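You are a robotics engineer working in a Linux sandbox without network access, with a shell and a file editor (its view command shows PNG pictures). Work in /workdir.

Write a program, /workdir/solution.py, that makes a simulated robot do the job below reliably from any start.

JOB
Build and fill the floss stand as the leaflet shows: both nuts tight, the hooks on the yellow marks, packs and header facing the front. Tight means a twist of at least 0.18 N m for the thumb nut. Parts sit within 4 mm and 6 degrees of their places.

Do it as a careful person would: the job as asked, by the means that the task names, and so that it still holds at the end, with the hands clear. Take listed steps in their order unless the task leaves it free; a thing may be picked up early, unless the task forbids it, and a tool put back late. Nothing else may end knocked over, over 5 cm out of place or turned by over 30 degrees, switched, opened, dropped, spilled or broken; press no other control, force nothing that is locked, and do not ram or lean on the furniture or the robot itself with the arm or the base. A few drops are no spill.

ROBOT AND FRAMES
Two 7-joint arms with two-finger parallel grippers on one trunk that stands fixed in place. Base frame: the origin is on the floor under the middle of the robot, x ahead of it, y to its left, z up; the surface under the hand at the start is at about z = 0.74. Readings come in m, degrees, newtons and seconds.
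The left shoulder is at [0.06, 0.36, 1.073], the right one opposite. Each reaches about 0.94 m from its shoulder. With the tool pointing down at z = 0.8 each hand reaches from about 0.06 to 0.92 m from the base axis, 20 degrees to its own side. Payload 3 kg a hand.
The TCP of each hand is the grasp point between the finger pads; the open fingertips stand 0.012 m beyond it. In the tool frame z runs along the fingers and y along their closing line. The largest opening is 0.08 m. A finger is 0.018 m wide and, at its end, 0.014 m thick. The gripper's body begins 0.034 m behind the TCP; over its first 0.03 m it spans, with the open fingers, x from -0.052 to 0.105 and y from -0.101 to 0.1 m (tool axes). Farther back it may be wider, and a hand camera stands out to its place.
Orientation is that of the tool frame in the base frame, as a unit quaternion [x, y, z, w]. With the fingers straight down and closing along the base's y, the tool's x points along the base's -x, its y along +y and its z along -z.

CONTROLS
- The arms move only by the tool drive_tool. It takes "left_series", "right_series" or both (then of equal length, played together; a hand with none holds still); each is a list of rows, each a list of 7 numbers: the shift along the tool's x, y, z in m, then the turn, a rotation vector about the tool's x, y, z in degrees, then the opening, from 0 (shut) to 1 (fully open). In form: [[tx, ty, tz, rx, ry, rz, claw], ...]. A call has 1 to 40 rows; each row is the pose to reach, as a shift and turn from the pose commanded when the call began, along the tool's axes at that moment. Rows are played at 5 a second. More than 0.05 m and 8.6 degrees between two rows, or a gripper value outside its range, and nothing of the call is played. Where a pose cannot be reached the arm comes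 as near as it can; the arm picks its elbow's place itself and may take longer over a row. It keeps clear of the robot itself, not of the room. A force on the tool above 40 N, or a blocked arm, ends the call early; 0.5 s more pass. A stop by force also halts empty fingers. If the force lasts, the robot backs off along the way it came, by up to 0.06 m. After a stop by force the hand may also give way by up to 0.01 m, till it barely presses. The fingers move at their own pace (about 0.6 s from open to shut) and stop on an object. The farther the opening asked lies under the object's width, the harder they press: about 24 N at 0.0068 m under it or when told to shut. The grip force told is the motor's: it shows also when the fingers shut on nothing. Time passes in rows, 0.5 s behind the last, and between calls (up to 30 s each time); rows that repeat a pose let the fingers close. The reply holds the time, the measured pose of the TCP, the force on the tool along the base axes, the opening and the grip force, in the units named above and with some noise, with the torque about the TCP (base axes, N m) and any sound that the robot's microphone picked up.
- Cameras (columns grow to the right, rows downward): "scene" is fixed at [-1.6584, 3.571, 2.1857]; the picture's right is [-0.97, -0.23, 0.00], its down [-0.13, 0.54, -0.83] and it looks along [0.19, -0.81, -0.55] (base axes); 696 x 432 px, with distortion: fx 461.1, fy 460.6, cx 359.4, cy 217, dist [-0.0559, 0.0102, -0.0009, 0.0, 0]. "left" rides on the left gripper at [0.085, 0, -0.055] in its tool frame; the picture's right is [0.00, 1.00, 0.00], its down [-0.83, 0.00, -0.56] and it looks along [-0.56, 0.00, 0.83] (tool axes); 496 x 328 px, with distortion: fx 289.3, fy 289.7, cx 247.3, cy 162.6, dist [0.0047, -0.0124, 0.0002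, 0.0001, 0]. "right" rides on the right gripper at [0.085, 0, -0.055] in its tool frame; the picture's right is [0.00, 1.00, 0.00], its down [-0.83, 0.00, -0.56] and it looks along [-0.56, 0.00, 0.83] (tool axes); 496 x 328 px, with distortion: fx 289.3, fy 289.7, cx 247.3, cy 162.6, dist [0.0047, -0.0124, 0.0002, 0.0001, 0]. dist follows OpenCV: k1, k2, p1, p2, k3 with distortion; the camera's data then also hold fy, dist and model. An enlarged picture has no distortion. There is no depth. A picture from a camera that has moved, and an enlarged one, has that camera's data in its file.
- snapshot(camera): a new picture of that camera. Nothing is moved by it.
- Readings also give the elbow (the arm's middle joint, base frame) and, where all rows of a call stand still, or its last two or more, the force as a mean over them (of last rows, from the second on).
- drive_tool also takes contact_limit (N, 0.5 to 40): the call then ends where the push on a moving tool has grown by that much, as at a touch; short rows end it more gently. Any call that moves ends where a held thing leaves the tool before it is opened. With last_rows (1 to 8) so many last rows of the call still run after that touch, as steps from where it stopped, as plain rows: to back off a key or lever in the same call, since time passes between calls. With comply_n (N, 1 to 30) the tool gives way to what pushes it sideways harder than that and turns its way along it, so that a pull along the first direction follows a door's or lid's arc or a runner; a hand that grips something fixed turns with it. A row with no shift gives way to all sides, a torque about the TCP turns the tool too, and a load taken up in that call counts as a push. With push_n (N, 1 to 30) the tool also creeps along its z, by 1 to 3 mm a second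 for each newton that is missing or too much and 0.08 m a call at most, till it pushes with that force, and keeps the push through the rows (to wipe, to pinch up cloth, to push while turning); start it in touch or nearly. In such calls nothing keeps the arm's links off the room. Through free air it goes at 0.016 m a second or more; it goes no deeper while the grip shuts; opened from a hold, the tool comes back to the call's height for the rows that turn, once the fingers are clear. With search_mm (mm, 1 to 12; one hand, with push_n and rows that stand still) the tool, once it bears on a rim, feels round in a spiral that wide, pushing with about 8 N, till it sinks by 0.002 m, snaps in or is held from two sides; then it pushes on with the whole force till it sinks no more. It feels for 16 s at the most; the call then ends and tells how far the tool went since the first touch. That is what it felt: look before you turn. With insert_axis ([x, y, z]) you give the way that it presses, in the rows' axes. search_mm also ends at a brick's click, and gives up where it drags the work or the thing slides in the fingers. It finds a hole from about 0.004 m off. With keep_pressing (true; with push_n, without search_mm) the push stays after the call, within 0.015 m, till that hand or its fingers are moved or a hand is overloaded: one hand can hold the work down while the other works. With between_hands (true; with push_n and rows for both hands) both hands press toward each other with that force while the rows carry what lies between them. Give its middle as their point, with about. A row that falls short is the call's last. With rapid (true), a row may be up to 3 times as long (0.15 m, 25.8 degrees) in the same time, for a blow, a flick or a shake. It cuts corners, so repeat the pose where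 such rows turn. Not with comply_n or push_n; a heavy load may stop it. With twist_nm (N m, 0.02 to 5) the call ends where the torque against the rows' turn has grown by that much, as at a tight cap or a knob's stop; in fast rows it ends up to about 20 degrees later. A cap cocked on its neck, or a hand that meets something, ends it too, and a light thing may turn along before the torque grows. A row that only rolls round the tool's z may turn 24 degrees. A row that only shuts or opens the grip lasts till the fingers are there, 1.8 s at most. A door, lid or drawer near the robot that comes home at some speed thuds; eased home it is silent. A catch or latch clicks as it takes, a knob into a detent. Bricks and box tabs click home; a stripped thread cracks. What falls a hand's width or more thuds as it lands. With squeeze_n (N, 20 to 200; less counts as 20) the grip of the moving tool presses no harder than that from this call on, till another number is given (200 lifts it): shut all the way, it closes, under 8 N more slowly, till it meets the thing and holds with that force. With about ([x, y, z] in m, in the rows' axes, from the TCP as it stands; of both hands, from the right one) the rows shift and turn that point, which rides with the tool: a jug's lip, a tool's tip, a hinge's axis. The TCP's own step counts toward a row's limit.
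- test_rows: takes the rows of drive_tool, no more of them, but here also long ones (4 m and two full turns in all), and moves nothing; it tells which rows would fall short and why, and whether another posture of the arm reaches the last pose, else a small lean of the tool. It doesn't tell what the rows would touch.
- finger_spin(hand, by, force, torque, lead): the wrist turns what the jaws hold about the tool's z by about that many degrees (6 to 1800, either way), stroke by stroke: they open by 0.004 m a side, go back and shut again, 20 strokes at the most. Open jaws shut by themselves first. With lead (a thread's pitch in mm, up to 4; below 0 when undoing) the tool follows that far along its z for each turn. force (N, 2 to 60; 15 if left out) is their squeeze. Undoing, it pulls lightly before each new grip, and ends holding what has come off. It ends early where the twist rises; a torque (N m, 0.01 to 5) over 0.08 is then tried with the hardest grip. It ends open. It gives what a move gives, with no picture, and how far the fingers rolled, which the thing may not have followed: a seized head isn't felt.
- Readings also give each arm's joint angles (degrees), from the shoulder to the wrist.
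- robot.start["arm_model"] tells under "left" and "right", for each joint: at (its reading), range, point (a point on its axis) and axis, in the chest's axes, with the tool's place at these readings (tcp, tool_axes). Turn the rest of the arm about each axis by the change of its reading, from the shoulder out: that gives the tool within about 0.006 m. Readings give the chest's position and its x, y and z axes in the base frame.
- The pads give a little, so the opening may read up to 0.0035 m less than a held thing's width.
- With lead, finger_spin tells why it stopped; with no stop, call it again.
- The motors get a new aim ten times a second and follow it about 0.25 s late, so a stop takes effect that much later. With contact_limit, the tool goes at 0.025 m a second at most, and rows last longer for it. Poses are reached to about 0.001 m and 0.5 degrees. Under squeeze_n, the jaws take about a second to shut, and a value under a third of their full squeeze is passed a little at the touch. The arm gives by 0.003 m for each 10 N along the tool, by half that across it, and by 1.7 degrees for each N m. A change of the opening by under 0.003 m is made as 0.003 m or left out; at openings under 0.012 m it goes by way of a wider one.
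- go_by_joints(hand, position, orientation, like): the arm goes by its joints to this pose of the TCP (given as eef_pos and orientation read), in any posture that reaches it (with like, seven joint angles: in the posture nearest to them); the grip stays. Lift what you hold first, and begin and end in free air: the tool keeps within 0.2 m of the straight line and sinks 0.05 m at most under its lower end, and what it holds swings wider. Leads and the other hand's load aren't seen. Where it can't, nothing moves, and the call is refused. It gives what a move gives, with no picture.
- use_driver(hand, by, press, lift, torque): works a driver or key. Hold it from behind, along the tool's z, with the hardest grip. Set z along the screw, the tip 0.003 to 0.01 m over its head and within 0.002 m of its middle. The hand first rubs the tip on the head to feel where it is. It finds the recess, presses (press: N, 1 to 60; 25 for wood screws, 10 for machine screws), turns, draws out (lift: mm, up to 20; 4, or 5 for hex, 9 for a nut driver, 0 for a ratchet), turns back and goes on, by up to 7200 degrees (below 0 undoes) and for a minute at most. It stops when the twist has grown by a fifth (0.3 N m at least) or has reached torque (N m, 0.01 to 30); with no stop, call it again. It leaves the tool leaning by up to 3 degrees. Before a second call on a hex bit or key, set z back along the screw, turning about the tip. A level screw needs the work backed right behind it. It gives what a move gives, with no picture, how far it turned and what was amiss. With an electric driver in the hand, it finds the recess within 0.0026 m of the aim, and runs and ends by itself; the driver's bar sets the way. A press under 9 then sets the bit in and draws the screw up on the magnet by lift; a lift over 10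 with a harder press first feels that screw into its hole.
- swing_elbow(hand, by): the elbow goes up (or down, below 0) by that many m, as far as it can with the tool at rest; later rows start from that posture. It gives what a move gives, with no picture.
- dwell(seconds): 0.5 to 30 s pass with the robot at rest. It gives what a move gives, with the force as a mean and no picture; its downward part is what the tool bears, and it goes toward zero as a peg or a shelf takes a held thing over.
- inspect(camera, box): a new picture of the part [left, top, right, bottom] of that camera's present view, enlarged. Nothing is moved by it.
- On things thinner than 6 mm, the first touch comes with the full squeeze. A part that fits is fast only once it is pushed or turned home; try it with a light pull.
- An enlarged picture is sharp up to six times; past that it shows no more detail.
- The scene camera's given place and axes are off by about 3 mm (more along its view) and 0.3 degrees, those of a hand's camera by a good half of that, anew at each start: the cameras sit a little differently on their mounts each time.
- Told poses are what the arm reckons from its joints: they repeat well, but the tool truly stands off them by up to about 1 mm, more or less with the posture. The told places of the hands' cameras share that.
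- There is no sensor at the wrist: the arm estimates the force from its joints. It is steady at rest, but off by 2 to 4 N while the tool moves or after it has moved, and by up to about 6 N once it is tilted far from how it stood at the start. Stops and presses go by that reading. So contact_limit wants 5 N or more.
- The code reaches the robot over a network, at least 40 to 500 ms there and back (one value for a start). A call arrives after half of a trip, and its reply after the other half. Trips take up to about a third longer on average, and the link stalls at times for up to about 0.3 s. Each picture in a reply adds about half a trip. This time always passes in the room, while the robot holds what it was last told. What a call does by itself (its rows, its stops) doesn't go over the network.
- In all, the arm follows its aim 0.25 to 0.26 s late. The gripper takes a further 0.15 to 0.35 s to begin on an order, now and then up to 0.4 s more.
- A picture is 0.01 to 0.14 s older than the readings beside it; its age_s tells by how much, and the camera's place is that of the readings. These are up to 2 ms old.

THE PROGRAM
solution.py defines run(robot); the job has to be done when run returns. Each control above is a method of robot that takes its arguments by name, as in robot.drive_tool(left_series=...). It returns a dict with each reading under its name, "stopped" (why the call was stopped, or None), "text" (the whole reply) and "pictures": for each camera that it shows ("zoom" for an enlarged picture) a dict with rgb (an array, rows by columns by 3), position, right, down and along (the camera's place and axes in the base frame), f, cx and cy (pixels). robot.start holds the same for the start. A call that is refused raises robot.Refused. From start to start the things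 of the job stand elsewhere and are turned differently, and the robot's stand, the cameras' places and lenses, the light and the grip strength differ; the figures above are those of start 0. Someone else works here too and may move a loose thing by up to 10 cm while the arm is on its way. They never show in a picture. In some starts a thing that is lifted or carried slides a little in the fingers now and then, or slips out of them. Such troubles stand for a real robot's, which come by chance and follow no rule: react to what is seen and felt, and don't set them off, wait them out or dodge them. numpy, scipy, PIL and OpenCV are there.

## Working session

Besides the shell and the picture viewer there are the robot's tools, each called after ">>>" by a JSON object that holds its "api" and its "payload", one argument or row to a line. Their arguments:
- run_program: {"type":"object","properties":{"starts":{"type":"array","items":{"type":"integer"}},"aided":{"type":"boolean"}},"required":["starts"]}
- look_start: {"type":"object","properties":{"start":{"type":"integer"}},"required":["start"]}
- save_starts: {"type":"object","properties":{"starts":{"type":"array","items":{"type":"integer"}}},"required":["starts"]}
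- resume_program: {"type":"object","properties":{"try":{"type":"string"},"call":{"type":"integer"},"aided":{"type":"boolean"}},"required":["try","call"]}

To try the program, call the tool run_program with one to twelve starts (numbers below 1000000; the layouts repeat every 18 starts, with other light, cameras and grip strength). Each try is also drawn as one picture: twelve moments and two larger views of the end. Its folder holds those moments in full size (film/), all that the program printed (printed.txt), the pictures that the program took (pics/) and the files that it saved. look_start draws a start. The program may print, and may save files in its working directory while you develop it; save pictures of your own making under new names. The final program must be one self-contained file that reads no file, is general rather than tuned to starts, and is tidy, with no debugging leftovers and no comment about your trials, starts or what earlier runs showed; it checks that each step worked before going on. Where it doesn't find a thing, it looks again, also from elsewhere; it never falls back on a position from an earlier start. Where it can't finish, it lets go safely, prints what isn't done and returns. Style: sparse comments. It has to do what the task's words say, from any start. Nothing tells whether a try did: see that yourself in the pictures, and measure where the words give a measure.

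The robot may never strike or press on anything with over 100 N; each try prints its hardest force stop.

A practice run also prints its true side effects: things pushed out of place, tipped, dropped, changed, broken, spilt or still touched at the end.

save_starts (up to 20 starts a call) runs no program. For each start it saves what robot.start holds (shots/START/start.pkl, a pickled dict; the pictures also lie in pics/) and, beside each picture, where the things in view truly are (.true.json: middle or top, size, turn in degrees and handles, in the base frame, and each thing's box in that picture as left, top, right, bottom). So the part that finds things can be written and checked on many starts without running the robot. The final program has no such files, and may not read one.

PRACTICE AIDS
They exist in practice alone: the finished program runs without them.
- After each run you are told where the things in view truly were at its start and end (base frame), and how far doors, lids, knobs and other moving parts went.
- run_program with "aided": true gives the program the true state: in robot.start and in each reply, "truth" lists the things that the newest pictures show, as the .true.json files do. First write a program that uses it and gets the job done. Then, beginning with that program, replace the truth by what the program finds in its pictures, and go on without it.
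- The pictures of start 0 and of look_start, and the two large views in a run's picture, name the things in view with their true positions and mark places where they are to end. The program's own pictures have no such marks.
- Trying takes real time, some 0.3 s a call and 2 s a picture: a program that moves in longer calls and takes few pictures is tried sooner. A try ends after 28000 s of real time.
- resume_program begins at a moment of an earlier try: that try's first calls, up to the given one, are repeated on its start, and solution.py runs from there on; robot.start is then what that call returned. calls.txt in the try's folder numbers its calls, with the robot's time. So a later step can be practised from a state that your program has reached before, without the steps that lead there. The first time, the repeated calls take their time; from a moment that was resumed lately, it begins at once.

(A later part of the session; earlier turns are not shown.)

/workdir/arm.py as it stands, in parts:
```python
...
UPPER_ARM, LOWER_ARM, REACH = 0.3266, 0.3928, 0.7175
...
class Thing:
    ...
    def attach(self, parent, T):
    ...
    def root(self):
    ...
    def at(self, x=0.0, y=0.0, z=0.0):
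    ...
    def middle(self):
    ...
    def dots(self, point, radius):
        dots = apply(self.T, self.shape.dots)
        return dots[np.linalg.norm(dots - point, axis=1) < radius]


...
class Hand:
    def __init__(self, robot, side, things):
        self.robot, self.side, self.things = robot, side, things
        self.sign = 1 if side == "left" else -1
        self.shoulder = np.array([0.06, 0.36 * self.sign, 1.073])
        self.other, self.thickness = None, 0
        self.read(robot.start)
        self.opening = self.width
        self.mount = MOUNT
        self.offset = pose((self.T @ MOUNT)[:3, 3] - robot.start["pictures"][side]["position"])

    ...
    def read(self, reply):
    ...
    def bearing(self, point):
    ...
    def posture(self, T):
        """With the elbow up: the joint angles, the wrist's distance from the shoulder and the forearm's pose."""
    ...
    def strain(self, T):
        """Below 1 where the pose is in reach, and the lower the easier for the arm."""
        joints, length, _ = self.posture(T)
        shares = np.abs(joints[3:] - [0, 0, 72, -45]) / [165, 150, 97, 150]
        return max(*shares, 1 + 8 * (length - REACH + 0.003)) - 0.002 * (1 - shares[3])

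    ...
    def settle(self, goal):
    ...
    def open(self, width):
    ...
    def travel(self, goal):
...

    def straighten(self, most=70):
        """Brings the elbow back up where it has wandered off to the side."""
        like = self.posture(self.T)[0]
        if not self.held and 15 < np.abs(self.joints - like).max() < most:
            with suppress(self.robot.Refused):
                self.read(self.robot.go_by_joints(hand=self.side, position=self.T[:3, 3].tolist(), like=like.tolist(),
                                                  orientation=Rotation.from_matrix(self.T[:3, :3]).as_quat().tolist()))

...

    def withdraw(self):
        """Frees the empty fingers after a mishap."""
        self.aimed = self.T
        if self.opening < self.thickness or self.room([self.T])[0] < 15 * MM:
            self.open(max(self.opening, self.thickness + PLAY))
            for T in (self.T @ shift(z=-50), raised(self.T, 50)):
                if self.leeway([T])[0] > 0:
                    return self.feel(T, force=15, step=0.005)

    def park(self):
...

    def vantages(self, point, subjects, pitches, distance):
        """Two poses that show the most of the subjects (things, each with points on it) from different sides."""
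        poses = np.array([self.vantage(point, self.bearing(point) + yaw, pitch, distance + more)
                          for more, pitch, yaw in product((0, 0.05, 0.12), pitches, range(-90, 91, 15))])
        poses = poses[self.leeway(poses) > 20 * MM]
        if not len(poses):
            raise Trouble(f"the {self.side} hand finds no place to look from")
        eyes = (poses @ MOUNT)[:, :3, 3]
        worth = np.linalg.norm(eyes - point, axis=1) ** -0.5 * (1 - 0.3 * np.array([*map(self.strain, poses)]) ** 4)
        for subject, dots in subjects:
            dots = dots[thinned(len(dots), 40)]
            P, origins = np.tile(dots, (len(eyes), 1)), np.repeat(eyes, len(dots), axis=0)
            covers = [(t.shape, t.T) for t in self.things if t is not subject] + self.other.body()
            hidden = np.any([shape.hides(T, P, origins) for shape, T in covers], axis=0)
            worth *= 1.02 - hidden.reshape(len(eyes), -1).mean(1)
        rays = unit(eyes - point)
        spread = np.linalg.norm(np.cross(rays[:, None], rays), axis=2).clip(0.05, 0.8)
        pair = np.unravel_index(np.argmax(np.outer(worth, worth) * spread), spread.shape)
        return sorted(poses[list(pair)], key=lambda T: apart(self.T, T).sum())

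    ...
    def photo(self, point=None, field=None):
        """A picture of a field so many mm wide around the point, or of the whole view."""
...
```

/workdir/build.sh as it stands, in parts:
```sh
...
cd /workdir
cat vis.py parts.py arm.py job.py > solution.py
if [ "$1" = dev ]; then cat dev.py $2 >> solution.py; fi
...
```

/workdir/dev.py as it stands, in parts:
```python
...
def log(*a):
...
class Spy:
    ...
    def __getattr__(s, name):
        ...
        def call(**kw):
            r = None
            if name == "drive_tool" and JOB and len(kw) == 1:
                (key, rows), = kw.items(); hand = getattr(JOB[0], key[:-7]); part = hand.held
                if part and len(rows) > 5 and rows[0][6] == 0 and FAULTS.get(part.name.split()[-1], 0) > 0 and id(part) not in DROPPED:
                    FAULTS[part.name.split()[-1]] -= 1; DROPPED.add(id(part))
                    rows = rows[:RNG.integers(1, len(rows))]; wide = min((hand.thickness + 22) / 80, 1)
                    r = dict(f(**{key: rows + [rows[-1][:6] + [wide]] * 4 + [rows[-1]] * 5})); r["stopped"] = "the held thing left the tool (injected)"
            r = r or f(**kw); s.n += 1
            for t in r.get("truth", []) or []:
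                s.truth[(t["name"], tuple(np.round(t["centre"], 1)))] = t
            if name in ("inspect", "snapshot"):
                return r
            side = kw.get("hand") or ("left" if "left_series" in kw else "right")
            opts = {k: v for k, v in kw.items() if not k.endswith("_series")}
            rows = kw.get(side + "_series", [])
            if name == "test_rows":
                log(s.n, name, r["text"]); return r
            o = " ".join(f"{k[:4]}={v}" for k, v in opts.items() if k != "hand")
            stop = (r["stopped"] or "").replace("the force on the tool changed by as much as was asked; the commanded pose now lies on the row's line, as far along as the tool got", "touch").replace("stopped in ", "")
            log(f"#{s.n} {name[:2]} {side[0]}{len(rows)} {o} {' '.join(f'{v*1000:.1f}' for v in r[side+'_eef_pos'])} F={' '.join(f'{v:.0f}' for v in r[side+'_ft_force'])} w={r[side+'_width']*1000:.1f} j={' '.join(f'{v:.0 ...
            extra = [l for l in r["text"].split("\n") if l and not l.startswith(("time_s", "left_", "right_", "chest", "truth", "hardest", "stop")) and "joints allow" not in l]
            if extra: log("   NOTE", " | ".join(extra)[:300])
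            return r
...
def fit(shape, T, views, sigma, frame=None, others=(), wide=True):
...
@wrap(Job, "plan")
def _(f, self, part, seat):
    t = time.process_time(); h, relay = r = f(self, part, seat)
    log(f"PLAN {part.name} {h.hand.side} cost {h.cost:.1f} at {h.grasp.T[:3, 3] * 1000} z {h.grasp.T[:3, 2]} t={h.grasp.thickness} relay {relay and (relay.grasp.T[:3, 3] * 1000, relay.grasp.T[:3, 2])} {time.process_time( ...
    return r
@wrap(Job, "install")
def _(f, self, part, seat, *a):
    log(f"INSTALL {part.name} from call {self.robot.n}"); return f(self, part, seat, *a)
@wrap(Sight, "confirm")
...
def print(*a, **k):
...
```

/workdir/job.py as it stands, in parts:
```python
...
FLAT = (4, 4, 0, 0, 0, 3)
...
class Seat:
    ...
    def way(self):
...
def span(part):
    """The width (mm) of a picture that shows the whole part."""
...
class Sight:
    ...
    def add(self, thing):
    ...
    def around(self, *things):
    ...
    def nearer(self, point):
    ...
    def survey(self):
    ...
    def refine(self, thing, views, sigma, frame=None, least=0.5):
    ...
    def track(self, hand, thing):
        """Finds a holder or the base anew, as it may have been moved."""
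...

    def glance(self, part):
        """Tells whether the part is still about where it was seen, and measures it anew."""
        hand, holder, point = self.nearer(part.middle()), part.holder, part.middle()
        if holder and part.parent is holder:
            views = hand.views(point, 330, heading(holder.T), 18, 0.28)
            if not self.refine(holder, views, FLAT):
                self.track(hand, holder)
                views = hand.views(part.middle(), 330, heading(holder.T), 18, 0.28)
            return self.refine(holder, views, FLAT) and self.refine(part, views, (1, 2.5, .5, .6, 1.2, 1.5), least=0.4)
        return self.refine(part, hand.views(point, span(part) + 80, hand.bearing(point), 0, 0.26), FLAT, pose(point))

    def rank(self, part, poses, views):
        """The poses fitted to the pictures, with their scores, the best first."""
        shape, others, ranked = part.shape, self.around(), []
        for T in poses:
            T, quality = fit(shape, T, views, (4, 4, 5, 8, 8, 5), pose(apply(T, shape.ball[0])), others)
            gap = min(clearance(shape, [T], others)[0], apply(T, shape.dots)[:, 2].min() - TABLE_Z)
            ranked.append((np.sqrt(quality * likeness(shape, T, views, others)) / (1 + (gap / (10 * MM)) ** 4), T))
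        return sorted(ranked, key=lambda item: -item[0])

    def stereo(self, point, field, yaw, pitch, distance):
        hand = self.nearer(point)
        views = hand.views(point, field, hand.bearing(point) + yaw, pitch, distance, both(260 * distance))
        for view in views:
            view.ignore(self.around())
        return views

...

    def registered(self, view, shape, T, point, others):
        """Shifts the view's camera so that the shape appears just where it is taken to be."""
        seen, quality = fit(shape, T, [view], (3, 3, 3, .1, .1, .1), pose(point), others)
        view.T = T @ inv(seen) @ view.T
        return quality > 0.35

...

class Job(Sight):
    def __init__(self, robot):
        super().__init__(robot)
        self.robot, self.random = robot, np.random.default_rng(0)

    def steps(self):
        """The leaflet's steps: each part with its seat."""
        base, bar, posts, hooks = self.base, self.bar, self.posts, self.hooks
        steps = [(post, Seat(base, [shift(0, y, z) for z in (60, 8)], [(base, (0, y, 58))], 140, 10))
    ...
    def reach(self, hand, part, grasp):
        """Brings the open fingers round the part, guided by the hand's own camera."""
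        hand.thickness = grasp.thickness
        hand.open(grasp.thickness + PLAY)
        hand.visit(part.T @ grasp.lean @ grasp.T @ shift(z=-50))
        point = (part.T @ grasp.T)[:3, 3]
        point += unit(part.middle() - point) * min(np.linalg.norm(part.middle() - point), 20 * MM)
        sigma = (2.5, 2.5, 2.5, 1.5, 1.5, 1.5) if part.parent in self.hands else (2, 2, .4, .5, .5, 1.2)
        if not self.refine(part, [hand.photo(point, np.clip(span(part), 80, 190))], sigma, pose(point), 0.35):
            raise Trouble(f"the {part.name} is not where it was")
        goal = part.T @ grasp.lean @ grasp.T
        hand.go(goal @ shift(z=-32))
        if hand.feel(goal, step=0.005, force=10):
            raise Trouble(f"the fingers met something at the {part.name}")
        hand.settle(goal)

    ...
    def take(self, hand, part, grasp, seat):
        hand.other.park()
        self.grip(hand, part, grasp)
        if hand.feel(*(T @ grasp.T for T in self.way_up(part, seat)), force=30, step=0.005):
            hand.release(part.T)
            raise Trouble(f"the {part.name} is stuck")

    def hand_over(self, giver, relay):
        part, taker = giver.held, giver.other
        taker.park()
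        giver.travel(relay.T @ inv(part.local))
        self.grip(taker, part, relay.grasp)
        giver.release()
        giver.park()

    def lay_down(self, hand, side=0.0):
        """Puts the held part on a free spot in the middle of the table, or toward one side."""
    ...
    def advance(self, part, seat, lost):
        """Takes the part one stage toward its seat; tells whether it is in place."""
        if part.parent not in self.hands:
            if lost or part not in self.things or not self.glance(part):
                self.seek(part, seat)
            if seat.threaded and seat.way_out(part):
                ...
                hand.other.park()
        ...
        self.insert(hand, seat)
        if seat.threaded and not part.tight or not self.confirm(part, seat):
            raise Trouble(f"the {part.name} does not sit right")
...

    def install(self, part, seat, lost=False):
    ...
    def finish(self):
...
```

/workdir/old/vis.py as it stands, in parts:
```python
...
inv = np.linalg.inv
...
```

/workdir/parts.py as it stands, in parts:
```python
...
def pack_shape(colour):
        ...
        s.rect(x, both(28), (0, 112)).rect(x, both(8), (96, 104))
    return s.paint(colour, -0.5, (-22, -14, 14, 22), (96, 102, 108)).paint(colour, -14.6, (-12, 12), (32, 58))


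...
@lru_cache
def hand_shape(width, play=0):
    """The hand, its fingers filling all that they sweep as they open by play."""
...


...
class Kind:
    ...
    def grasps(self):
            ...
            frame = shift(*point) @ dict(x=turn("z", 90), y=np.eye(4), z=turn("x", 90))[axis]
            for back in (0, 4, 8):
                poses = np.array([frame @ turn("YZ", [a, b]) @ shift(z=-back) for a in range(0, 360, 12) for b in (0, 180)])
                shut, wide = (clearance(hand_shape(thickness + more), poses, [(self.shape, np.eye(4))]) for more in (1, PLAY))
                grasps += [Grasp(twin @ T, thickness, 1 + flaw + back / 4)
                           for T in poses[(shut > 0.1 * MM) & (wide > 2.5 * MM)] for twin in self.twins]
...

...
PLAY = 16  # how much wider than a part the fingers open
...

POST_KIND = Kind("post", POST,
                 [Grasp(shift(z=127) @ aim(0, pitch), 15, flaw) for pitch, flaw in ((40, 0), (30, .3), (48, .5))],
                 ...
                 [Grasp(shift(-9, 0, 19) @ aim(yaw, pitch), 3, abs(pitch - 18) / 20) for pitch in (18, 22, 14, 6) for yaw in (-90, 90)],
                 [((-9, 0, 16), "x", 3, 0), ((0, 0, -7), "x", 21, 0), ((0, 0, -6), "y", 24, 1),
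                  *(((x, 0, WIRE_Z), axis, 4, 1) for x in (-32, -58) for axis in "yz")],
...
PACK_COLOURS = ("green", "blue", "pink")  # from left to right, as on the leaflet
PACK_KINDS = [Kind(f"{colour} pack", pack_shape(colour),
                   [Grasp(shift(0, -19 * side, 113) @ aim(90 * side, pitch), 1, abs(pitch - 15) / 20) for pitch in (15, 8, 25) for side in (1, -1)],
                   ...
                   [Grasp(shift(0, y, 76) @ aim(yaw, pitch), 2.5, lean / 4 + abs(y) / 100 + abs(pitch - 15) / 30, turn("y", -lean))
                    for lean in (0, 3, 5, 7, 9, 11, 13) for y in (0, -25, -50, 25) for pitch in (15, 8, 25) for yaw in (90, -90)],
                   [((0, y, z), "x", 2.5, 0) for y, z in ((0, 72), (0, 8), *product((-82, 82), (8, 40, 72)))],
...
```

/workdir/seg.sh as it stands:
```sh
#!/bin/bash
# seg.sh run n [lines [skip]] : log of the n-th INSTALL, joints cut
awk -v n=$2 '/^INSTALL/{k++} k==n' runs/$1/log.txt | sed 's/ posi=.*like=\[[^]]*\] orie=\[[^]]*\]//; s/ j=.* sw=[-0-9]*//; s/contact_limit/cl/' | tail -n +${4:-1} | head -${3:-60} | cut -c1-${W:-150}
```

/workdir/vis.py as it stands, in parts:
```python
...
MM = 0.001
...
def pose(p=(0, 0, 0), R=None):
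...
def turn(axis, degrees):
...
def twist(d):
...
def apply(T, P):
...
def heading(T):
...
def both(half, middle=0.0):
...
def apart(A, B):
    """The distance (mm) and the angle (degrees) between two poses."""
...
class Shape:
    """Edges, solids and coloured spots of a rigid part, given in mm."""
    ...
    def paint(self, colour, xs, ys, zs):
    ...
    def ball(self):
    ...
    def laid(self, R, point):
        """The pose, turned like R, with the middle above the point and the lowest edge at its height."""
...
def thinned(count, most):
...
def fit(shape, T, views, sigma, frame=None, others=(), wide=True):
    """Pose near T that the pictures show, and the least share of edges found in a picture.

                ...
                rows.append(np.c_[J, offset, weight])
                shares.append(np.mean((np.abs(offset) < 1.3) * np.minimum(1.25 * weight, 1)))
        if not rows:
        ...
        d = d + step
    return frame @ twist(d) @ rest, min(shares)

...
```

```bash
cd /workdir && grep -B32 "fell short" runs/022_start10/log.txt | grep " l[0-9]" | sed 's/posi=.*orie=\[[^]]*\]//' | cut -c1-110 | tail -3; grep -c "meet the other" runs/022*/log.txt; cat runs/022*/log.txt | grep -o " dr [lr].*sw=[-0-9]*" | awk '{s=$NF; sub("sw=","",s); s=s<0?-s:s; if(s>45) print}' | cut -c1-100 | head -20
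```

```text
#137 dr l6 cont=30 821.9 346.7 786.9 F=1 -2 -2 w=27.2 j=-147 -79 120 62 65 70 -50 sw=-63 
#138 dr l17  762.4 124.4 947.6 F=-0 -1 0 w=27.2 j=-123 -63 115 71 56 78 -65 sw=-58 
#144 dr l17  680.6 460.2 1099.7 F=0 -1 -0 w=27.2 j=-126 -51 91 94 50 87 -39 sw=-59 
runs/022_start1/log.txt:0
runs/022_start10/log.txt:2
runs/022_start2/log.txt:0
runs/022_start8/log.txt:0
 dr r12  680.0 -459.6 1100.2 F=-0 -1 1 w=80.0 j=7 14 -18 97 4 70 -12 sw=5
 dr l1  827.0 220.8 897.1 F=1 0 1 w=31.0 j=8 43 0 91 -59 15 74 sw=6
 dr l7 cont=10 846.2 225.2 872.3 F=-1 1 0 w=31.0 j=8 48 0 86 -58 15 72 sw=7
 dr l1  847.8 225.6 872.4 F=0 0 -1 w=31.0 j=8 49 -0 85 -58 15 73 sw=6
 dr l1  847.7 225.3 872.3 F=0 0 -1 w=31.0 j=8 49 -0 85 -58 15 73 sw=6
 dr l1  846.3 224.6 872.5 F=0 1 -0 w=31.0 j=8 48 -0 85 -58 15 73 sw=6
 dr l1  846.4 224.5 872.4 F=0 0 -1 w=14.9 j=8 48 -0 85 -58 15 73 sw=6
 dr l9 cont=30 846.5 224.5 917.7 F=1 -0 -2 w=14.9 j=6 44 3 88 -55 18 68 sw=8
 dr l13  712.4 260.5 973.5 F=2 -1 1 w=31.0 j=-7 19 17 114 -22 32 37 sw=7
 dr l6  823.2 408.8 808.0 F=0 -0 1 w=43.4 j=-7 59 5 65 -5 56 -32 sw=5
 dr l1  823.2 409.8 790.1 F=2 0 2 w=43.4 j=-7 61 5 64 -6 55 -32 sw=6
 dr l7 cont=10 822.7 409.9 757.2 F=0 -0 2 w=43.4 j=-7 65 5 62 -6 53 -32 sw=6
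 dr l1  822.7 410.0 757.2 F=0 0 1 w=43.4 j=-7 65 5 62 -6 53 -31 sw=5
 dr l1  822.8 409.8 757.2 F=1 0 1 w=43.4 j=-7 65 5 62 -6 53 -31 sw=5
 dr l1  824.1 409.9 757.5 F=0 1 1 w=43.4 j=-7 65 5 62 -6 53 -32 sw=6
 dr l1  823.7 409.7 757.5 F=0 0 0 w=27.0 j=-7 65 5 62 -6 53 -32 sw=6
 dr l7 cont=30 823.7 409.5 786.9 F=1 -1 0 w=27.0 j=-7 62 5 64 -5 55 -32 sw=6
 dr r11  679.2 -461.0 1100.6 F=-1 1 0 w=80.0 j=14 14 -26 98 7 70 -14 sw=7
 dr r12  680.5 -460.0 1100.9 F=-1 -0 1 w=80.0 j=6 14 -18 97 4 70 -12 sw=5
 dr l1  916.7 313.2 787.9 F=1 1 -1 w=42.8 j=2 71 1 59 -24 18 -148 sw=7
```

```bash
cd /workdir && grep "^#.* l[0-9]" runs/022_start10/log.txt | sed 's/posi=.*orie=\[[^]]*\]//; s/F=.*w=[0-9.]* j/j/' | awk '{n=substr($1,2)+0} n>=112 && n<=137' | cut -c1-100; for r in runs/022*; do grep "^#" $r/log.txt | sed 's/posi=.*orie=\[[^]]*\]//; s/F=.*w=[0-9.]* j/j/; s/STOP.*//' | awk '{s=$NF; sub("sw=","",s); s+=0; if(s>35||s<-35) print}' | awk 'NR%4==1' | head -8| cut -c1-100; echo; done
```

```text
#115 dr l11  716.9 291.2 908.7 j=-132 -42 130 99 38 58 -22 sw=-34 
#118 dr l1  716.9 291.0 908.5 j=-132 -42 130 99 38 57 -22 sw=-34 
#119 dr l22  779.3 286.5 807.5 j=-142 -62 135 79 48 58 -168 sw=-43 
#121 dr l21  706.6 392.8 1047.9 j=-131 -55 100 83 48 94 -35 sw=-60 
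#123 dr l6  688.0 195.3 1046.8 j=-115 -55 101 82 50 96 -18 sw=-60 
#125 dr l6  752.8 277.2 914.9 j=-124 -65 108 86 63 75 -24 sw=-63 
#127 dr l5  755.4 416.8 915.4 j=-136 -65 108 86 63 75 -36 sw=-62 
#129 dr l6  821.7 347.8 807.9 j=-147 -78 119 62 64 72 -51 sw=-63 
#131 dr l1  822.8 347.6 789.1 j=-148 -79 120 61 65 71 -50 sw=-63 
#132 dr l7 cont=10 822.7 347.1 757.3 j=-149 -82 121 59 66 69 -50 sw=-63 
#133 dr l1  822.6 347.1 757.4 j=-149 -82 121 59 66 69 -50 sw=-63 
#134 dr l1  821.8 347.2 757.1 j=-148 -82 121 60 66 68 -50 sw=-63 
#135 dr l1  821.7 347.1 757.1 j=-148 -82 121 60 66 68 -50 sw=-63 
#136 dr l1  821.7 347.1 757.0 j=-148 -82 121 60 66 68 -50 sw=-63 
#137 dr l6 cont=30 821.9 346.7 786.9 j=-147 -79 120 62 65 70 -50 sw=-63 
#88 dr r8  418.9 -75.3 1060.7 j=-12 -42 63 158 46 16 1 sw=38 

#51 dr l15  762.0 124.1 926.8 j=-23 52 48 86 -9 48 -75 sw=37 
#60 dr l14 cont=10 765.6 125.3 875.2 j=-20 57 45 84 -10 45 -76 sw=38 
#119 dr l22  779.3 286.5 807.5 j=-142 -62 135 79 48 58 -168 sw=-43 
#127 dr l5  755.4 416.8 915.4 j=-136 -65 108 86 63 75 -36 sw=-62 
#133 dr l1  822.6 347.1 757.4 j=-149 -82 121 59 66 69 -50 sw=-63 
#137 dr l6 cont=30 821.9 346.7 786.9 j=-147 -79 120 62 65 70 -50 sw=-63 
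#163 dr l1  765.2 125.6 946.8 j=-124 -62 115 71 55 78 -65 sw=-57 
#167 fi l0 by=1800 forc=15 torq=0.25 lead=1.0 764.7 124.1 928.6 j=-128 -59 125 71 46 73 -192 sw=-48 

#46 dr l17  839.6 312.3 911.5 j=-42 65 57 82 -17 38 -64 sw=52 
#103 dr l6  850.7 403.2 807.7 j=-163 -78 132 46 50 72 -48 sw=-53 
#108 dr l1  850.2 402.7 757.8 j=-165 -84 132 41 53 69 -47 sw=-55 
#136 dr l17  764.7 124.5 947.1 j=-126 -58 122 71 48 75 -62 sw=-50 
#145 dr l10 cont=5 766.4 123.3 931.8 j=-127 -60 123 71 49 74 -63 sw=-50 
#149 dr l2  766.3 123.8 967.4 j=-123 -66 108 68 62 84 -24 sw=-65 
#158 dr l7  889.6 375.2 804.6 j=-143 -87 115 65 79 39 -6 sw=-72 
#163 dr l1  912.9 385.6 761.4 j=-152 -95 114 48 76 40 2 sw=-76 

#45 dr l17  842.8 267.0 910.3 j=-37 67 57 77 -16 43 -68 sw=53 
```

```bash
cd /workdir && f() { grep "^#.* l[0-9]" runs/$1/log.txt | sed 's/posi=.*orie=\[[^]]*\]//; s/F=.*w=[0-9.]* j/j/; s/STOP.*//' | awk -v a=$2 -v b=$3 '{n=substr($1,2)+0} n>=a && n<=b' | cut -c1-90; }; f 022_start10 92 114; echo; f 022_start2 75 101;  echo; f 022_start2 166 185
```

```text
#102 dr l10  634.5 197.5 1028.8 j=-0 3 14 129 59 31 -92 sw=-1 
#105 dr l8  418.5 73.9 1061.0 j=-12 -43 63 157 48 16 -1 sw=-38 

#87 dr l10  635.7 197.3 1027.2 j=-0 4 14 129 59 30 -92 sw=-1 
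#90 dr l8  419.7 73.1 1059.9 j=-13 -43 64 157 47 16 -0 sw=-38 
#100 dr l14  787.8 398.4 908.5 j=-150 -54 132 78 41 66 -20 sw=-41 

#166 dr l6 cont=30 912.6 384.5 791.2 j=-150 -91 113 53 76 41 0 sw=-75 
#167 dr l24  560.1 9.3 836.6 j=-102 -45 127 114 84 60 -124 sw=-37 
#168 dr l6  600.8 -58.8 776.8 j=-108 -59 133 96 89 60 -119 sw=-42 
#169 dr l5 cont=6 600.6 -58.7 765.0 j=-109 -61 134 95 90 60 -120 sw=-42 
#170 dr l1  600.6 -58.8 765.0 j=-109 -61 134 95 90 60 -120 sw=-42 
#171 dr l5  604.2 -33.6 808.1 j=-107 -55 130 100 87 63 -120 sw=-41 
#172 dr l17  678.9 460.1 1099.3 j=-126 -49 92 94 49 86 -38 sw=-57 
#173 go l0  679.1 460.1 1099.2 j=-10 13 1 97 -0 70 -9 sw=0 
#185 dr l15  782.7 109.9 1027.1 j=-8 44 29 71 22 64 -91 sw=17 
```

```bash
cd /workdir && python3 - <<'EOF'
def sub(f, pairs):
    s=open(f).read()
    for a,b in pairs:
        assert s.count(a)==1,(f,a,s.count(a))
        s=s.replace(a,b)
    open(f,'w').write(s)
open('ed.py','w').write('''def sub(f, pairs):
    s=open(f).read()
    for a,b in pairs:
        assert s.count(a)==1,(f,a,s.count(a))
        s=s.replace(a,b)
    open(f,'w').write(s)
def between(f,a,b,new):
    s=open(f).read();i=s.index(a);j=s.index(b,i) if b else len(s)
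    open(f,'w').write(s[:i]+new+s[j:])
''')
from ed import *
sub('vis.py',[('''                shares.append(np.mean((np.abs(offset) < 1.3) * np.minimum(1.25 * weight, 1)))''','''                shares.append((np.abs(offset) < 1.3) * np.minimum(1.25 * weight, 1))'''),
('''    return frame @ twist(d) @ rest, min(shares)''','''    return frame @ twist(d) @ rest, np.sqrt(np.concatenate(shares).mean() * min(map(np.mean, shares)))'''),
("and the least share of edges found in a picture.","and about the share of its edges that all of them show.")])
sub('parts.py',[('''.paint(colour, -14.6, (-12, 12), (32, 58))''','''.paint(colour, -14.6, (-12, 12), (32, 58)).paint(
        "pale", 0.5, both(22), (10, 60, 106))''')])
sub('arm.py',[('''max(*shares, 1 + 8 * (length - REACH + 0.003))''','''max(*shares, (30 - joints[1]) / 50, 1 + 8 * (length - REACH + 0.003))'''),
('''        for subject, dots in subjects:
            dots = dots[thinned(len(dots), 40)]
''','''        worth *= self.random.uniform(1 - whim, 1, len(worth))
        for subject, dots in subjects:
            dots = dots[thinned(len(dots), 40)]
'''),
("subjects, pitches, distance):","subjects, whim):"),
("distance + more)\n                          for more, pitch, yaw in product((0, 0.05, 0.12), pitches, range(-90, 91, 15))])","distance)\n                          for distance, pitch, yaw in product((0.35, 0.4, 0.47), (20, 30, 40), range(-90, 91, 15))])"),
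("self.other, self.thickness = None, 0","self.other, self.thickness, self.random = None, 0, np.random.default_rng(0)"),
('''        return dots[np.linalg.norm(dots - point, axis=1) < radius]''','''        distances = np.linalg.norm(dots - point, axis=1)
        return dots[distances < max(radius, distances.min() + 15 * MM)]'''),
])
between('arm.py','    def straighten(self','    def withdraw(self','''    def straighten(self, most):
        """Brings the elbow back up where it has wandered off to the side; tells how far a joint was off."""
        like = self.posture(self.T)[0]
        drift = np.abs(self.joints - like).max()
        if not self.held and 15 < drift < most:
            with suppress(self.robot.Refused):
                self.read(self.robot.go_by_joints(hand=self.side, position=self.T[:3, 3].tolist(), like=like.tolist(),
                                                  orientation=Rotation.from_matrix(self.T[:3, :3]).as_quat().tolist()))
        return drift

    def visit(self, goal):
        """Travels to the goal with the elbow up; a large change of posture is made away from the work."""
        self.travel(goal)
        if self.straighten(70) >= 70 and abs(self.joints[2]) > 60:
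            self.park()
            self.travel(goal)

''')
between('job.py','    def glance(self','    def rank(self','''    def glance(self, part):
        """Tells whether the part is still about where it was seen, and measures it anew."""
        hand, holder, point = self.nearer(part.middle()), part.holder, part.middle()
        if not holder or part.parent is not holder:
            return self.refine(part, hand.views(point, span(part) + 80, hand.bearing(point), 0, 0.26), FLAT, pose(point))
        for _ in range(2):
            views = hand.views(part.middle(), 330, heading(holder.T), 18, 0.28)
            if self.refine(holder, views, FLAT):
                return self.refine(part, views, (1, 2.5, .5, .6, 1.2, 1.5), least=0.4)
            self.track(hand, holder)
        return False

''')
between('job.py','    def registered(self','class Job(','''    def register(self, view, point, part, target=None):
        """Shifts the view's camera so that the stand, and most of all the target, appear where they are taken to be."""
        stand = Shape()
        for thing in self.things:
            if thing is not part and thing.root() is self.base:
                stand.add(thing.shape, thing.T)
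        seen, quality = fit(stand, np.eye(4), [view], (3, 3, 3, .1, .1, .1), pose(point), [(part.shape, part.T)])
        view.T = inv(seen) @ view.T
        if target:
            seen, _ = fit(target.shape, target.T, [view], (.7, .7, .7, 0, 0, 0), pose(point), self.around(target), wide=False)
            view.T = target.T @ inv(seen) @ view.T
        return quality > 0.4

    def observe(self, hand, seat, whim):
        """Pictures of the held part at its seat from two sides; none if the stand is not in its place."""
        eye, part, views = hand.other, hand.held, []
        spots = [(target, target.at(*point)) for target, point in seat.spots]
        subjects = [(thing, thing.dots(point, seat.field * MM / 2)) for target, point in spots for thing in (target, part)]
        for vantage in eye.vantages(np.mean([point for _, point in spots], axis=0), subjects, whim):
            eye.visit(vantage)
            for target, point in spots:
                views.append(eye.photo(point, seat.field))
                if not self.register(views[-1], point, part, target):
                    return []
        return views

    def confirm(self, part, seat, eye=None):
        """Tells whether the part sits in its place on the stand."""
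        point, field = apply(seat.goal, part.shape.ball[0]), span(part) + 70
        for yaw in (0, 30, -30):
            view, = [eye.photo(point, field)] if eye and not yaw else self.nearer(point).views(point, field, yaw, 30, 0.34)
            if self.register(view, point, part):
                frame = pose(point, view.T[:3, :3])
                T, quality = fit(part.shape, seat.goal, [view], (3, 3, 0.5, 2, 2, 2), frame, self.around(part))
                if quality > 0.4 and (seat.miss(part, T) < ((1.8, 20) if seat.threaded else (3.5, 5.5))).all():
                    part.attach(seat.frame, seat.goal)
                    return True
        return False


''')
sub('job.py',[('''        hand.other.park()
        hand.travel(seat.way[0] @ inv(part.local))
        for _ in range(4):
            if not self.observe(hand, seat):
                self.track(hand.other, self.base)
                continue
            if seat.threaded:
                part.T = pose(part.at()) @ turn("z", heading(part.T))
            miss = apart(part.T, seat.way[0])
            hand.settle(seat.way[0] @ inv(part.local))
            if (miss < (6, 2.5)).all():
                return True
''','''        hand.other.park()
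        for whim in (0, 0.2, 0.5, 0.7):
            hand.travel(seat.way[0] @ inv(part.local))
            views = self.observe(hand, seat, whim)
            if not views:
                self.track(hand.other, self.base)
                hand.other.park()
            elif any(self.refine(part, views, doubt * np.array([3, 2, 3, .3, 2.5, .3]), hand.T, 0.38) for doubt in (1, 3)):
                if seat.threaded:
                    part.T = pose(part.at()) @ turn("z", heading(part.T))
                miss = apart(part.T, seat.way[0])
                hand.settle(seat.way[0] @ inv(part.local))
                if (miss < (6, 2.5)).all():
                    return True
'''),
("        hand.open(grasp.thickness + PLAY)\n        hand.visit","        hand.open(grasp.thickness + PLAY + 2 * apart(grasp.lean @ grasp.T, grasp.T)[0])\n        hand.visit"),
("or not self.confirm(part, seat):","or not self.confirm(part, seat, hand.other):"),
])
sub('dev.py',[("def _(f, self, part, seat):\n    r = f(self, part, seat); log(f\"CONFIRM","def _(f, self, part, seat, *a):\n    r = f(self, part, seat, *a); log(f\"CONFIRM"),
('''            r = r or f(**kw); s.n += 1''','''            try: r = r or f(**kw); s.n += 1
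            except s.Refused as e: log("REFUSED", name, str(e)[:200]); raise'''),
('''for k, v in opts.items() if k != "hand")''','''for k, v in opts.items() if k not in ("hand", "position", "like", "orientation"))''')])
EOF
cat > trial.py <<'EOF'
def trial(robot):
    job = Job(robot); job.survey(); steps = job.steps()
    for k in (0, 1, 2, 11): job.install(*steps[k])
    job.finish()
EOF
./build.sh dev trial.py
```

```text
1555 solution.py
```

>>> {"api": "run_program", "payload": {
  "starts": [10,5],
  "aided": true
}}

```text
start 10: the program ran to its end; ended at 220 s after 132 calls; force stops 0; side effects: none; picture: runs/025_start10/film.png
truly, at the start (base frame, m): stand post middle [0.843, 0.209, 0.831], turned -91.0 degrees; stand post middle [0.842, 0.143, 0.831], turned -91.0 degrees; cross bar middle [0.592, -0.016, 0.759], turned -98.0 degrees; display hook middle [0.644, 0.326, 0.78], turned -79.0 degrees; display hook middle [0.656, 0.265, 0.78], turned -79.0 degrees; display hook middle [0.667, 0.204, 0.78], turned -79.0 degrees; mint floss pack middle [0.716, -0.293, 0.8], turned -67.0 degrees; waxed floss pack middle [0.747, -0.367, 0.8], turned -67.0 degrees; berry floss pack middle [0.685, -0.22, 0.8], turned -67.0 degrees; header card middle [0.889, -0.241, 0.784], turned -64.0 degrees; thumb nut middle [0.78, 0.286, 0.748], turned -111.0 degrees; thumb nut middle [0.859, 0.304, 0.748], turned -73.0 degrees; hook holder middle [0.682, 0.27, 0.76], turned -79.0 degrees; pack holder middle [0.724, -0.29, 0.75], turned -67.0 degrees; post block middle [0.843, 0.176, 0.758], turned -91.0 degrees; stand base middle [0.725, 0.0, 0.764], turned -90.0 degrees
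truly, at the end (base frame, m): stand post middle [0.765, 0.125, 0.833], turned 180.0 degrees; stand post middle [0.765, -0.125, 0.833], turned -90.0 degrees; cross bar middle [0.766, -0.001, 0.907], turned -90.0 degrees; display hook middle [0.644, 0.326, 0.78], turned -79.0 degrees; display hook middle [0.656, 0.265, 0.78], turned -79.0 degrees; display hook middle [0.667, 0.204, 0.78], turned -79.0 degrees; mint floss pack middle [0.716, -0.293, 0.8], turned -67.0 degrees; waxed floss pack middle [0.747, -0.367, 0.8], turned -67.0 degrees; berry floss pack middle [0.685, -0.22, 0.8], turned -67.0 degrees; header card middle [0.764, 0.0, 0.952], turned -90.0 degrees; thumb nut middle [0.78, 0.286, 0.748], turned -111.0 degrees; thumb nut middle [0.859, 0.304, 0.748], turned -73.0 degrees; pack holder middle [0.724, -0.29, 0.75], turned -67.0 degrees; hook holder middle [0.682, 0.27, 0.76], turned -79.0 degrees

start 5: the program ran to its end; ended at 220 s after 135 calls; force stops 0; side effects: none; picture: runs/025_start5/film.png
truly, at the start (base frame, m): stand post middle [0.837, 0.286, 0.831], turned -101.0 degrees; stand post middle [0.824, 0.221, 0.831], turned -101.0 degrees; cross bar middle [0.612, 0.065, 0.759], turned -95.0 degrees; display hook middle [0.69, 0.332, 0.78], turned -82.0 degrees; display hook middle [0.698, 0.27, 0.78], turned -82.0 degrees; display hook middle [0.706, 0.209, 0.78], turned -82.0 degrees; mint floss pack middle [0.719, -0.348, 0.8], turned -102.0 degrees; waxed floss pack middle [0.702, -0.426, 0.8], turned -102.0 degrees; berry floss pack middle [0.736, -0.27, 0.8], turned -102.0 degrees; header card middle [0.901, -0.251, 0.784], turned -95.0 degrees; thumb nut middle [0.739, 0.417, 0.748], turned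 -91.0 degrees; thumb nut middle [0.843, 0.38, 0.748], turned -119.0 degrees; pack holder middle [0.727, -0.35, 0.75], turned -102.0 degrees; hook holder middle [0.724, 0.274, 0.76], turned -82.0 degrees; header holder middle [0.901, -0.251, 0.75], turned -95.0 degrees; stand base middle [0.725, 0.0, 0.764], turned -90.0 degrees
truly, at the end (base frame, m): stand post middle [0.765, 0.125, 0.833], turned -180.0 degrees; stand post middle [0.765, -0.125, 0.833], turned -90.0 degrees; cross bar middle [0.765, -0.001, 0.907], turned -90.0 degrees; display hook middle [0.69, 0.332, 0.78], turned -82.0 degrees; display hook middle [0.698, 0.27, 0.78], turned -82.0 degrees; display hook middle [0.706, 0.209, 0.78], turned -82.0 degrees; mint floss pack middle [0.719, -0.348, 0.8], turned -102.0 degrees; waxed floss pack middle [0.702, -0.426, 0.8], turned -102.0 degrees; berry floss pack middle [0.736, -0.27, 0.8], turned -102.0 degrees; header card middle [0.767, 0.0, 0.952], turned -90.0 degrees; thumb nut middle [0.739, 0.417, 0.748], turned -91.0 degrees; thumb nut middle [0.843, 0.38, 0.748], turned -119.0 degrees; pack holder middle [0.727, -0.35, 0.75], turned -102.0 degrees; hook holder middle [0.724, 0.274, 0.76], turned -82.0 degrees; post block middle [0.83, 0.253, 0.758], turned -101.0 degrees
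```

```bash
cd /workdir && ./seg.sh 025_start10 4 60 | grep -v " go " | tail -n +4 | head -24;  ./seg.sh 025_start5 4 60 | grep -v " go " | tail -n +7 | head -16
```

```text
   fit44 HEADER_HOLDER q=0.91 d=1.8 0.5 -0.0 r=0.0 -0.0 0.1 at=887.0 -241.1 740.0
   fit45 HEADER q=0.70 d=1.5 -0.9 -0.5 r=-0.3 0.3 0.8 at=888.5 -242.0 743.5
PLAN header right cost 7.8 at [ 0. 25. 76.] z [ 0.    0.26 -0.97] t=2.5 relay None 0s
#97 dr r1  774.3 -295.6 929.6 F=2 0 -1 w=53.0 
#98 dr r15  858.7 -244.1 865.2 F=-0 -1 -1 w=53.0 
   fit46 HEADER q=0.73 d=0.3 -0.6 -0.0 r=0.1 -0.2 -1.0 at=888.8 -242.6 743.5
#100 dr r1  860.5 -238.0 848.8 F=1 0 0 w=53.0 
#101 dr r7 cont=10 862.8 -227.3 816.6 F=-0 -1 -0 w=53.0 
#102 dr r1  862.8 -227.6 816.9 F=-0 -1 -0 w=53.0 
#103 dr r1  862.9 -226.4 818.5 F=-0 -1 -1 w=53.0 
#104 dr r1  862.7 -227.5 817.2 F=0 0 -0 w=53.0 
#105 dr r1  863.1 -227.2 817.9 F=2 1 0 w=2.9 
#106 dr r7 cont=30 857.0 -230.2 846.8 F=2 -1 -4 w=3.0 
#107 dr r21  762.4 24.0 1014.0 F=0 -1 -0 w=3.0 
#108 dr l14  753.1 213.7 1078.5 F=3 -2 1 w=31.5 
   fit47 ? q=0.81 d=3.0 1.0 0.2 r=0.2 0.0 -0.1 at=2.5 5.3 0.6
   fit48 BAR q=0.81 d=0.1 -0.4 0.1 r=0.0 -0.0 0.0 at=762.6 -0.8 888.1
#111 dr l9  552.0 109.6 1039.6 F=1 1 -0 w=31.5 
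   fit49 ? q=0.93 d=2.3 -0.1 -0.4 r=-0.0 0.0 -0.1 at=1.5 1.3 0.2
   fit50 BAR q=0.93 d=0.6 -0.2 -0.2 r=0.0 -0.0 -0.0 at=763.2 -0.6 887.8
   fit51 HEADER q=0.86 d=-3.2 2.2 5.7 r=-0.1 0.2 0.1 at=759.0 1.2 943.7
#114 dr r2  765.7 22.9 1007.5 F=1 -1 -1 w=3.0 
#115 dr r1  765.6 22.7 1007.5 F=1 -1 -1 w=3.0 
#116 dr r1  765.6 21.7 1008.7 F=1 -0 -1 w=3.0 
#100 dr r1  775.8 -241.7 927.4 F=-0 0 -2 w=47.6 
#101 dr r15  871.2 -312.0 865.4 F=-1 -0 -1 w=47.6 
   fit46 HEADER q=0.83 d=0.6 0.3 0.1 r=0.1 0.1 0.1 at=901.1 -251.4 743.3
#104 dr r1  875.0 -307.6 847.3 F=-0 0 -1 w=47.6 
#105 dr r7 cont=10 882.0 -300.2 818.0 F=1 -2 -0 w=47.6 
#106 dr r1  882.0 -299.1 818.0 F=-0 -2 -1 w=47.6 
#107 dr r1  881.9 -300.2 818.1 F=-1 -0 -1 w=47.6 
#108 dr r1  881.8 -300.2 817.9 F=-1 -0 -1 w=47.6 
#109 dr r1  881.9 -300.2 817.8 F=0 0 0 w=2.5 
#110 dr r6 cont=30 875.7 -299.9 847.4 F=-1 -0 -3 w=2.3 
#111 dr r19  763.4 -52.9 1014.4 F=1 0 0 w=2.3 
#112 dr l12  698.0 201.5 1080.9 F=-1 -0 -1 w=31.1 
   fit47 ? q=0.83 d=1.1 0.4 -1.3 r=0.1 0.0 -0.1 at=0.4 2.8 -0.6
   fit48 BAR q=0.83 d=0.1 -0.2 -0.1 r=0.0 -0.0 -0.0 at=764.2 -2.2 887.9
#115 dr l9  533.2 48.3 1040.6 F=-1 1 -1 w=31.1 
   fit49 ? q=0.95 d=1.1 0.8 -0.6 r=0.0 -0.0 -0.0 at=1.3 1.2 -0.8
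```

```bash
cd /workdir && sed -i 's/for lean in (0, 3, 5, 7, 9, 11, 13) for y/for lean in (0, 3, 5, 7, 9, 11, 13, 16) for y/' parts.py && export OMP_NUM_THREADS=1 OPENBLAS_NUM_THREADS=1; (timeout 560 python3 mock.py -d1 0 2 4 > v/m1.txt 2>&1 &) ; timeout 560 python3 mock.py -d1 1 3 5 > v/m2.txt 2>&1; sleep 5; cut -c1-700 v/m1.txt v/m2.txt
```

```text
0 18 12 3s po:l4 <r0> !post cannot be reached !post cannot be reached !post cannot be reached !post cannot be reached !post cannot be reached !post cannot be reached !post cannot be reached !post cannot be reached !Stopped: the post could not be put in place. Not done: post, post, bar, nut, nut, hook, hook, hook, green pack, blue pack, pink pack, header
2 18 12 3s po:l5 <r0> !post cannot be reached !post cannot be reached !post cannot be reached !post cannot be reached !post cannot be reached !post cannot be reached !post cannot be reached !post cannot be reached !Stopped: the post could not be put in place. Not done: post, post, bar, nut, nut, hook, hook, hook, green pack, blue pack, pink pack, header
4 18 12 4s po:l5 <r0> !post cannot be reached !post cannot be reached !post cannot be reached !post cannot be reached !post cannot be reached !post cannot be reached !post cannot be reached !post cannot be reached !Stopped: the post could not be put in place. Not done: post, post, bar, nut, nut, hook, hook, hook, green pack, blue pack, pink pack, header
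1 18 12 3s po:l5 <r0> !post cannot be reached !post cannot be reached !post cannot be reached !post cannot be reached !post cannot be reached !post cannot be reached !post cannot be reached !post cannot be reached !Stopped: the post could not be put in place. Not done: post, post, bar, nut, nut, hook, hook, hook, green pack, blue pack, pink pack, header
3 18 12 3s po:l5 <r0> !post cannot be reached !post cannot be reached !post cannot be reached !post cannot be reached !post cannot be reached !post cannot be reached !post cannot be reached !post cannot be reached !Stopped: the post could not be put in place. Not done: post, post, bar, nut, nut, hook, hook, hook, green pack, blue pack, pink pack, header
5 41 18 8s po:l5 <r0> po:l13 po:l1 <r0> !post cannot be reached !post cannot be reached !post cannot be reached !post cannot be reached !post cannot be reached !post cannot be reached !post cannot be reached !post cannot be reached !Stopped: the post could not be put in place. Not done: post, bar, nut, nut, hook, hook, hook, green pack, blue pack, pink pack, header
```

```bash
cd /workdir && python3 - <<'EOF'
from ed import *
sub('parts.py',[("for back in (0, 4, 8):","for back in (0, 4, 8, 12):"),("range(0, 360, 12) for b","range(0, 360, 10) for b"),("1 + flaw + back / 4)","1 + flaw + back / 6)"),
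(' ((0, 0, -7), "x", 21, 0),','')])
G={};exec(''.join(open(f).read() for f in ('vis.py','parts.py')),G)
import collections,numpy as np
for n in ('POST','BAR','NUT','HOOK','HEADER'):
    k=G[n+'_KIND'];print(n,len(k.grasps),collections.Counter((g.thickness,round(g.flaw,1)) for g in k.grasps[len(k.usual):]).most_common(14))
k=G['PACK_KINDS'][0];print(len(k.grasps),collections.Counter((g.thickness,round(g.flaw,1)) for g in k.grasps[len(k.usual):]))
k=G['POST_KIND'];T=k.shape.laid(k.rests[0],np.array([.6,0,.74]));print(T.round(4))
z=np.array([G['apply'](T@g.T,G['hand_shape'](15,16).dots)[:,2].min() for g in k.grasps]);print(np.sort(z)[::-1][:400:40])
EOF
```

```text
POST 2484 [((15, 3.0), 488), ((15, 2.3), 456), ((15, 1.7), 384), ((15, 1.0), 368), ((15, 3.3), 200), ((15, 4.0), 200), ((15, 2.7), 192), ((15, 2.0), 184)]
BAR 826 [((20, 4.2), 72), ((20, 3.5), 68), ((16, 4.2), 64), ((20, 2.8), 60), ((20, 2.3), 56), ((20, 3.0), 56), ((16, 3.5), 56), ((20, 2.2), 52), ((16, 3.0), 48), ((20, 1.7), 48), ((16, 2.8), 48), ((16, 2.3), 44), ((16, 2.2), 44), ((20, 1.0), 40)]
NUT 4260 [((27.3, 1.0), 864), ((27.3, 1.7), 864), ((27.3, 2.3), 864), ((27.3, 3.0), 864)]
HOOK 993 [((4, 4.0), 176), ((4, 3.3), 173), ((4, 2.7), 162), ((4, 2.0), 161), ((24, 4.0), 58), ((24, 3.3), 55), ((24, 2.7), 53), ((24, 2.0), 45), ((3, 3.0), 42), ((3, 2.3), 38), ((3, 1.7), 18), ((3, 1.0), 4)]
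HEADER 1044 [((2.5, 3.0), 252), ((2.5, 2.3), 224), ((2.5, 1.7), 192), ((2.5, 1.0), 184)]
804 Counter({(1, 3.5): 194, (1, 2.8): 172, (1, 2.2): 134, (1, 1.5): 82, (56, 6.0): 56, (56, 5.3): 44, (56, 4.0): 42, (56, 4.7): 42, (44, 3.0): 14, (51, 3.5): 14, (44, 2.3): 2, (51, 2.8): 2})
[[ 0.      0.      1.      0.5152]
 [ 0.      1.      0.      0.    ]
 [-1.      0.      0.      0.7475]
 [ 0.      0.      0.      1.    ]]
[0.7475     0.74593717 0.7435     0.743      0.74171491 0.74066305
 0.7395     0.7380587  0.73690428 0.7360718 ]
```

```bash
cd /workdir && export OMP_NUM_THREADS=1 OPENBLAS_NUM_THREADS=1; timeout 300 python3 mock.py -v -d1 0 2>&1 | grep -v vantages | cut -c1-250 | head -50
```

```text
plan post left 4.0 flaw 0 [  0.   0. 127.] z [ 0.64  0.   -0.77] y [0. 1. 0.] False 0.1
dropped post 0 [970.  65. 748.] -177 6
0 18 12 5s po:l4 <r0> !post cannot be reached !post cannot be reached !post cannot be reached !post cannot be reached !post cannot be reached !post cannot be reached !post cannot be reached !post cannot be reached !Stopped: the post could not be put 
```

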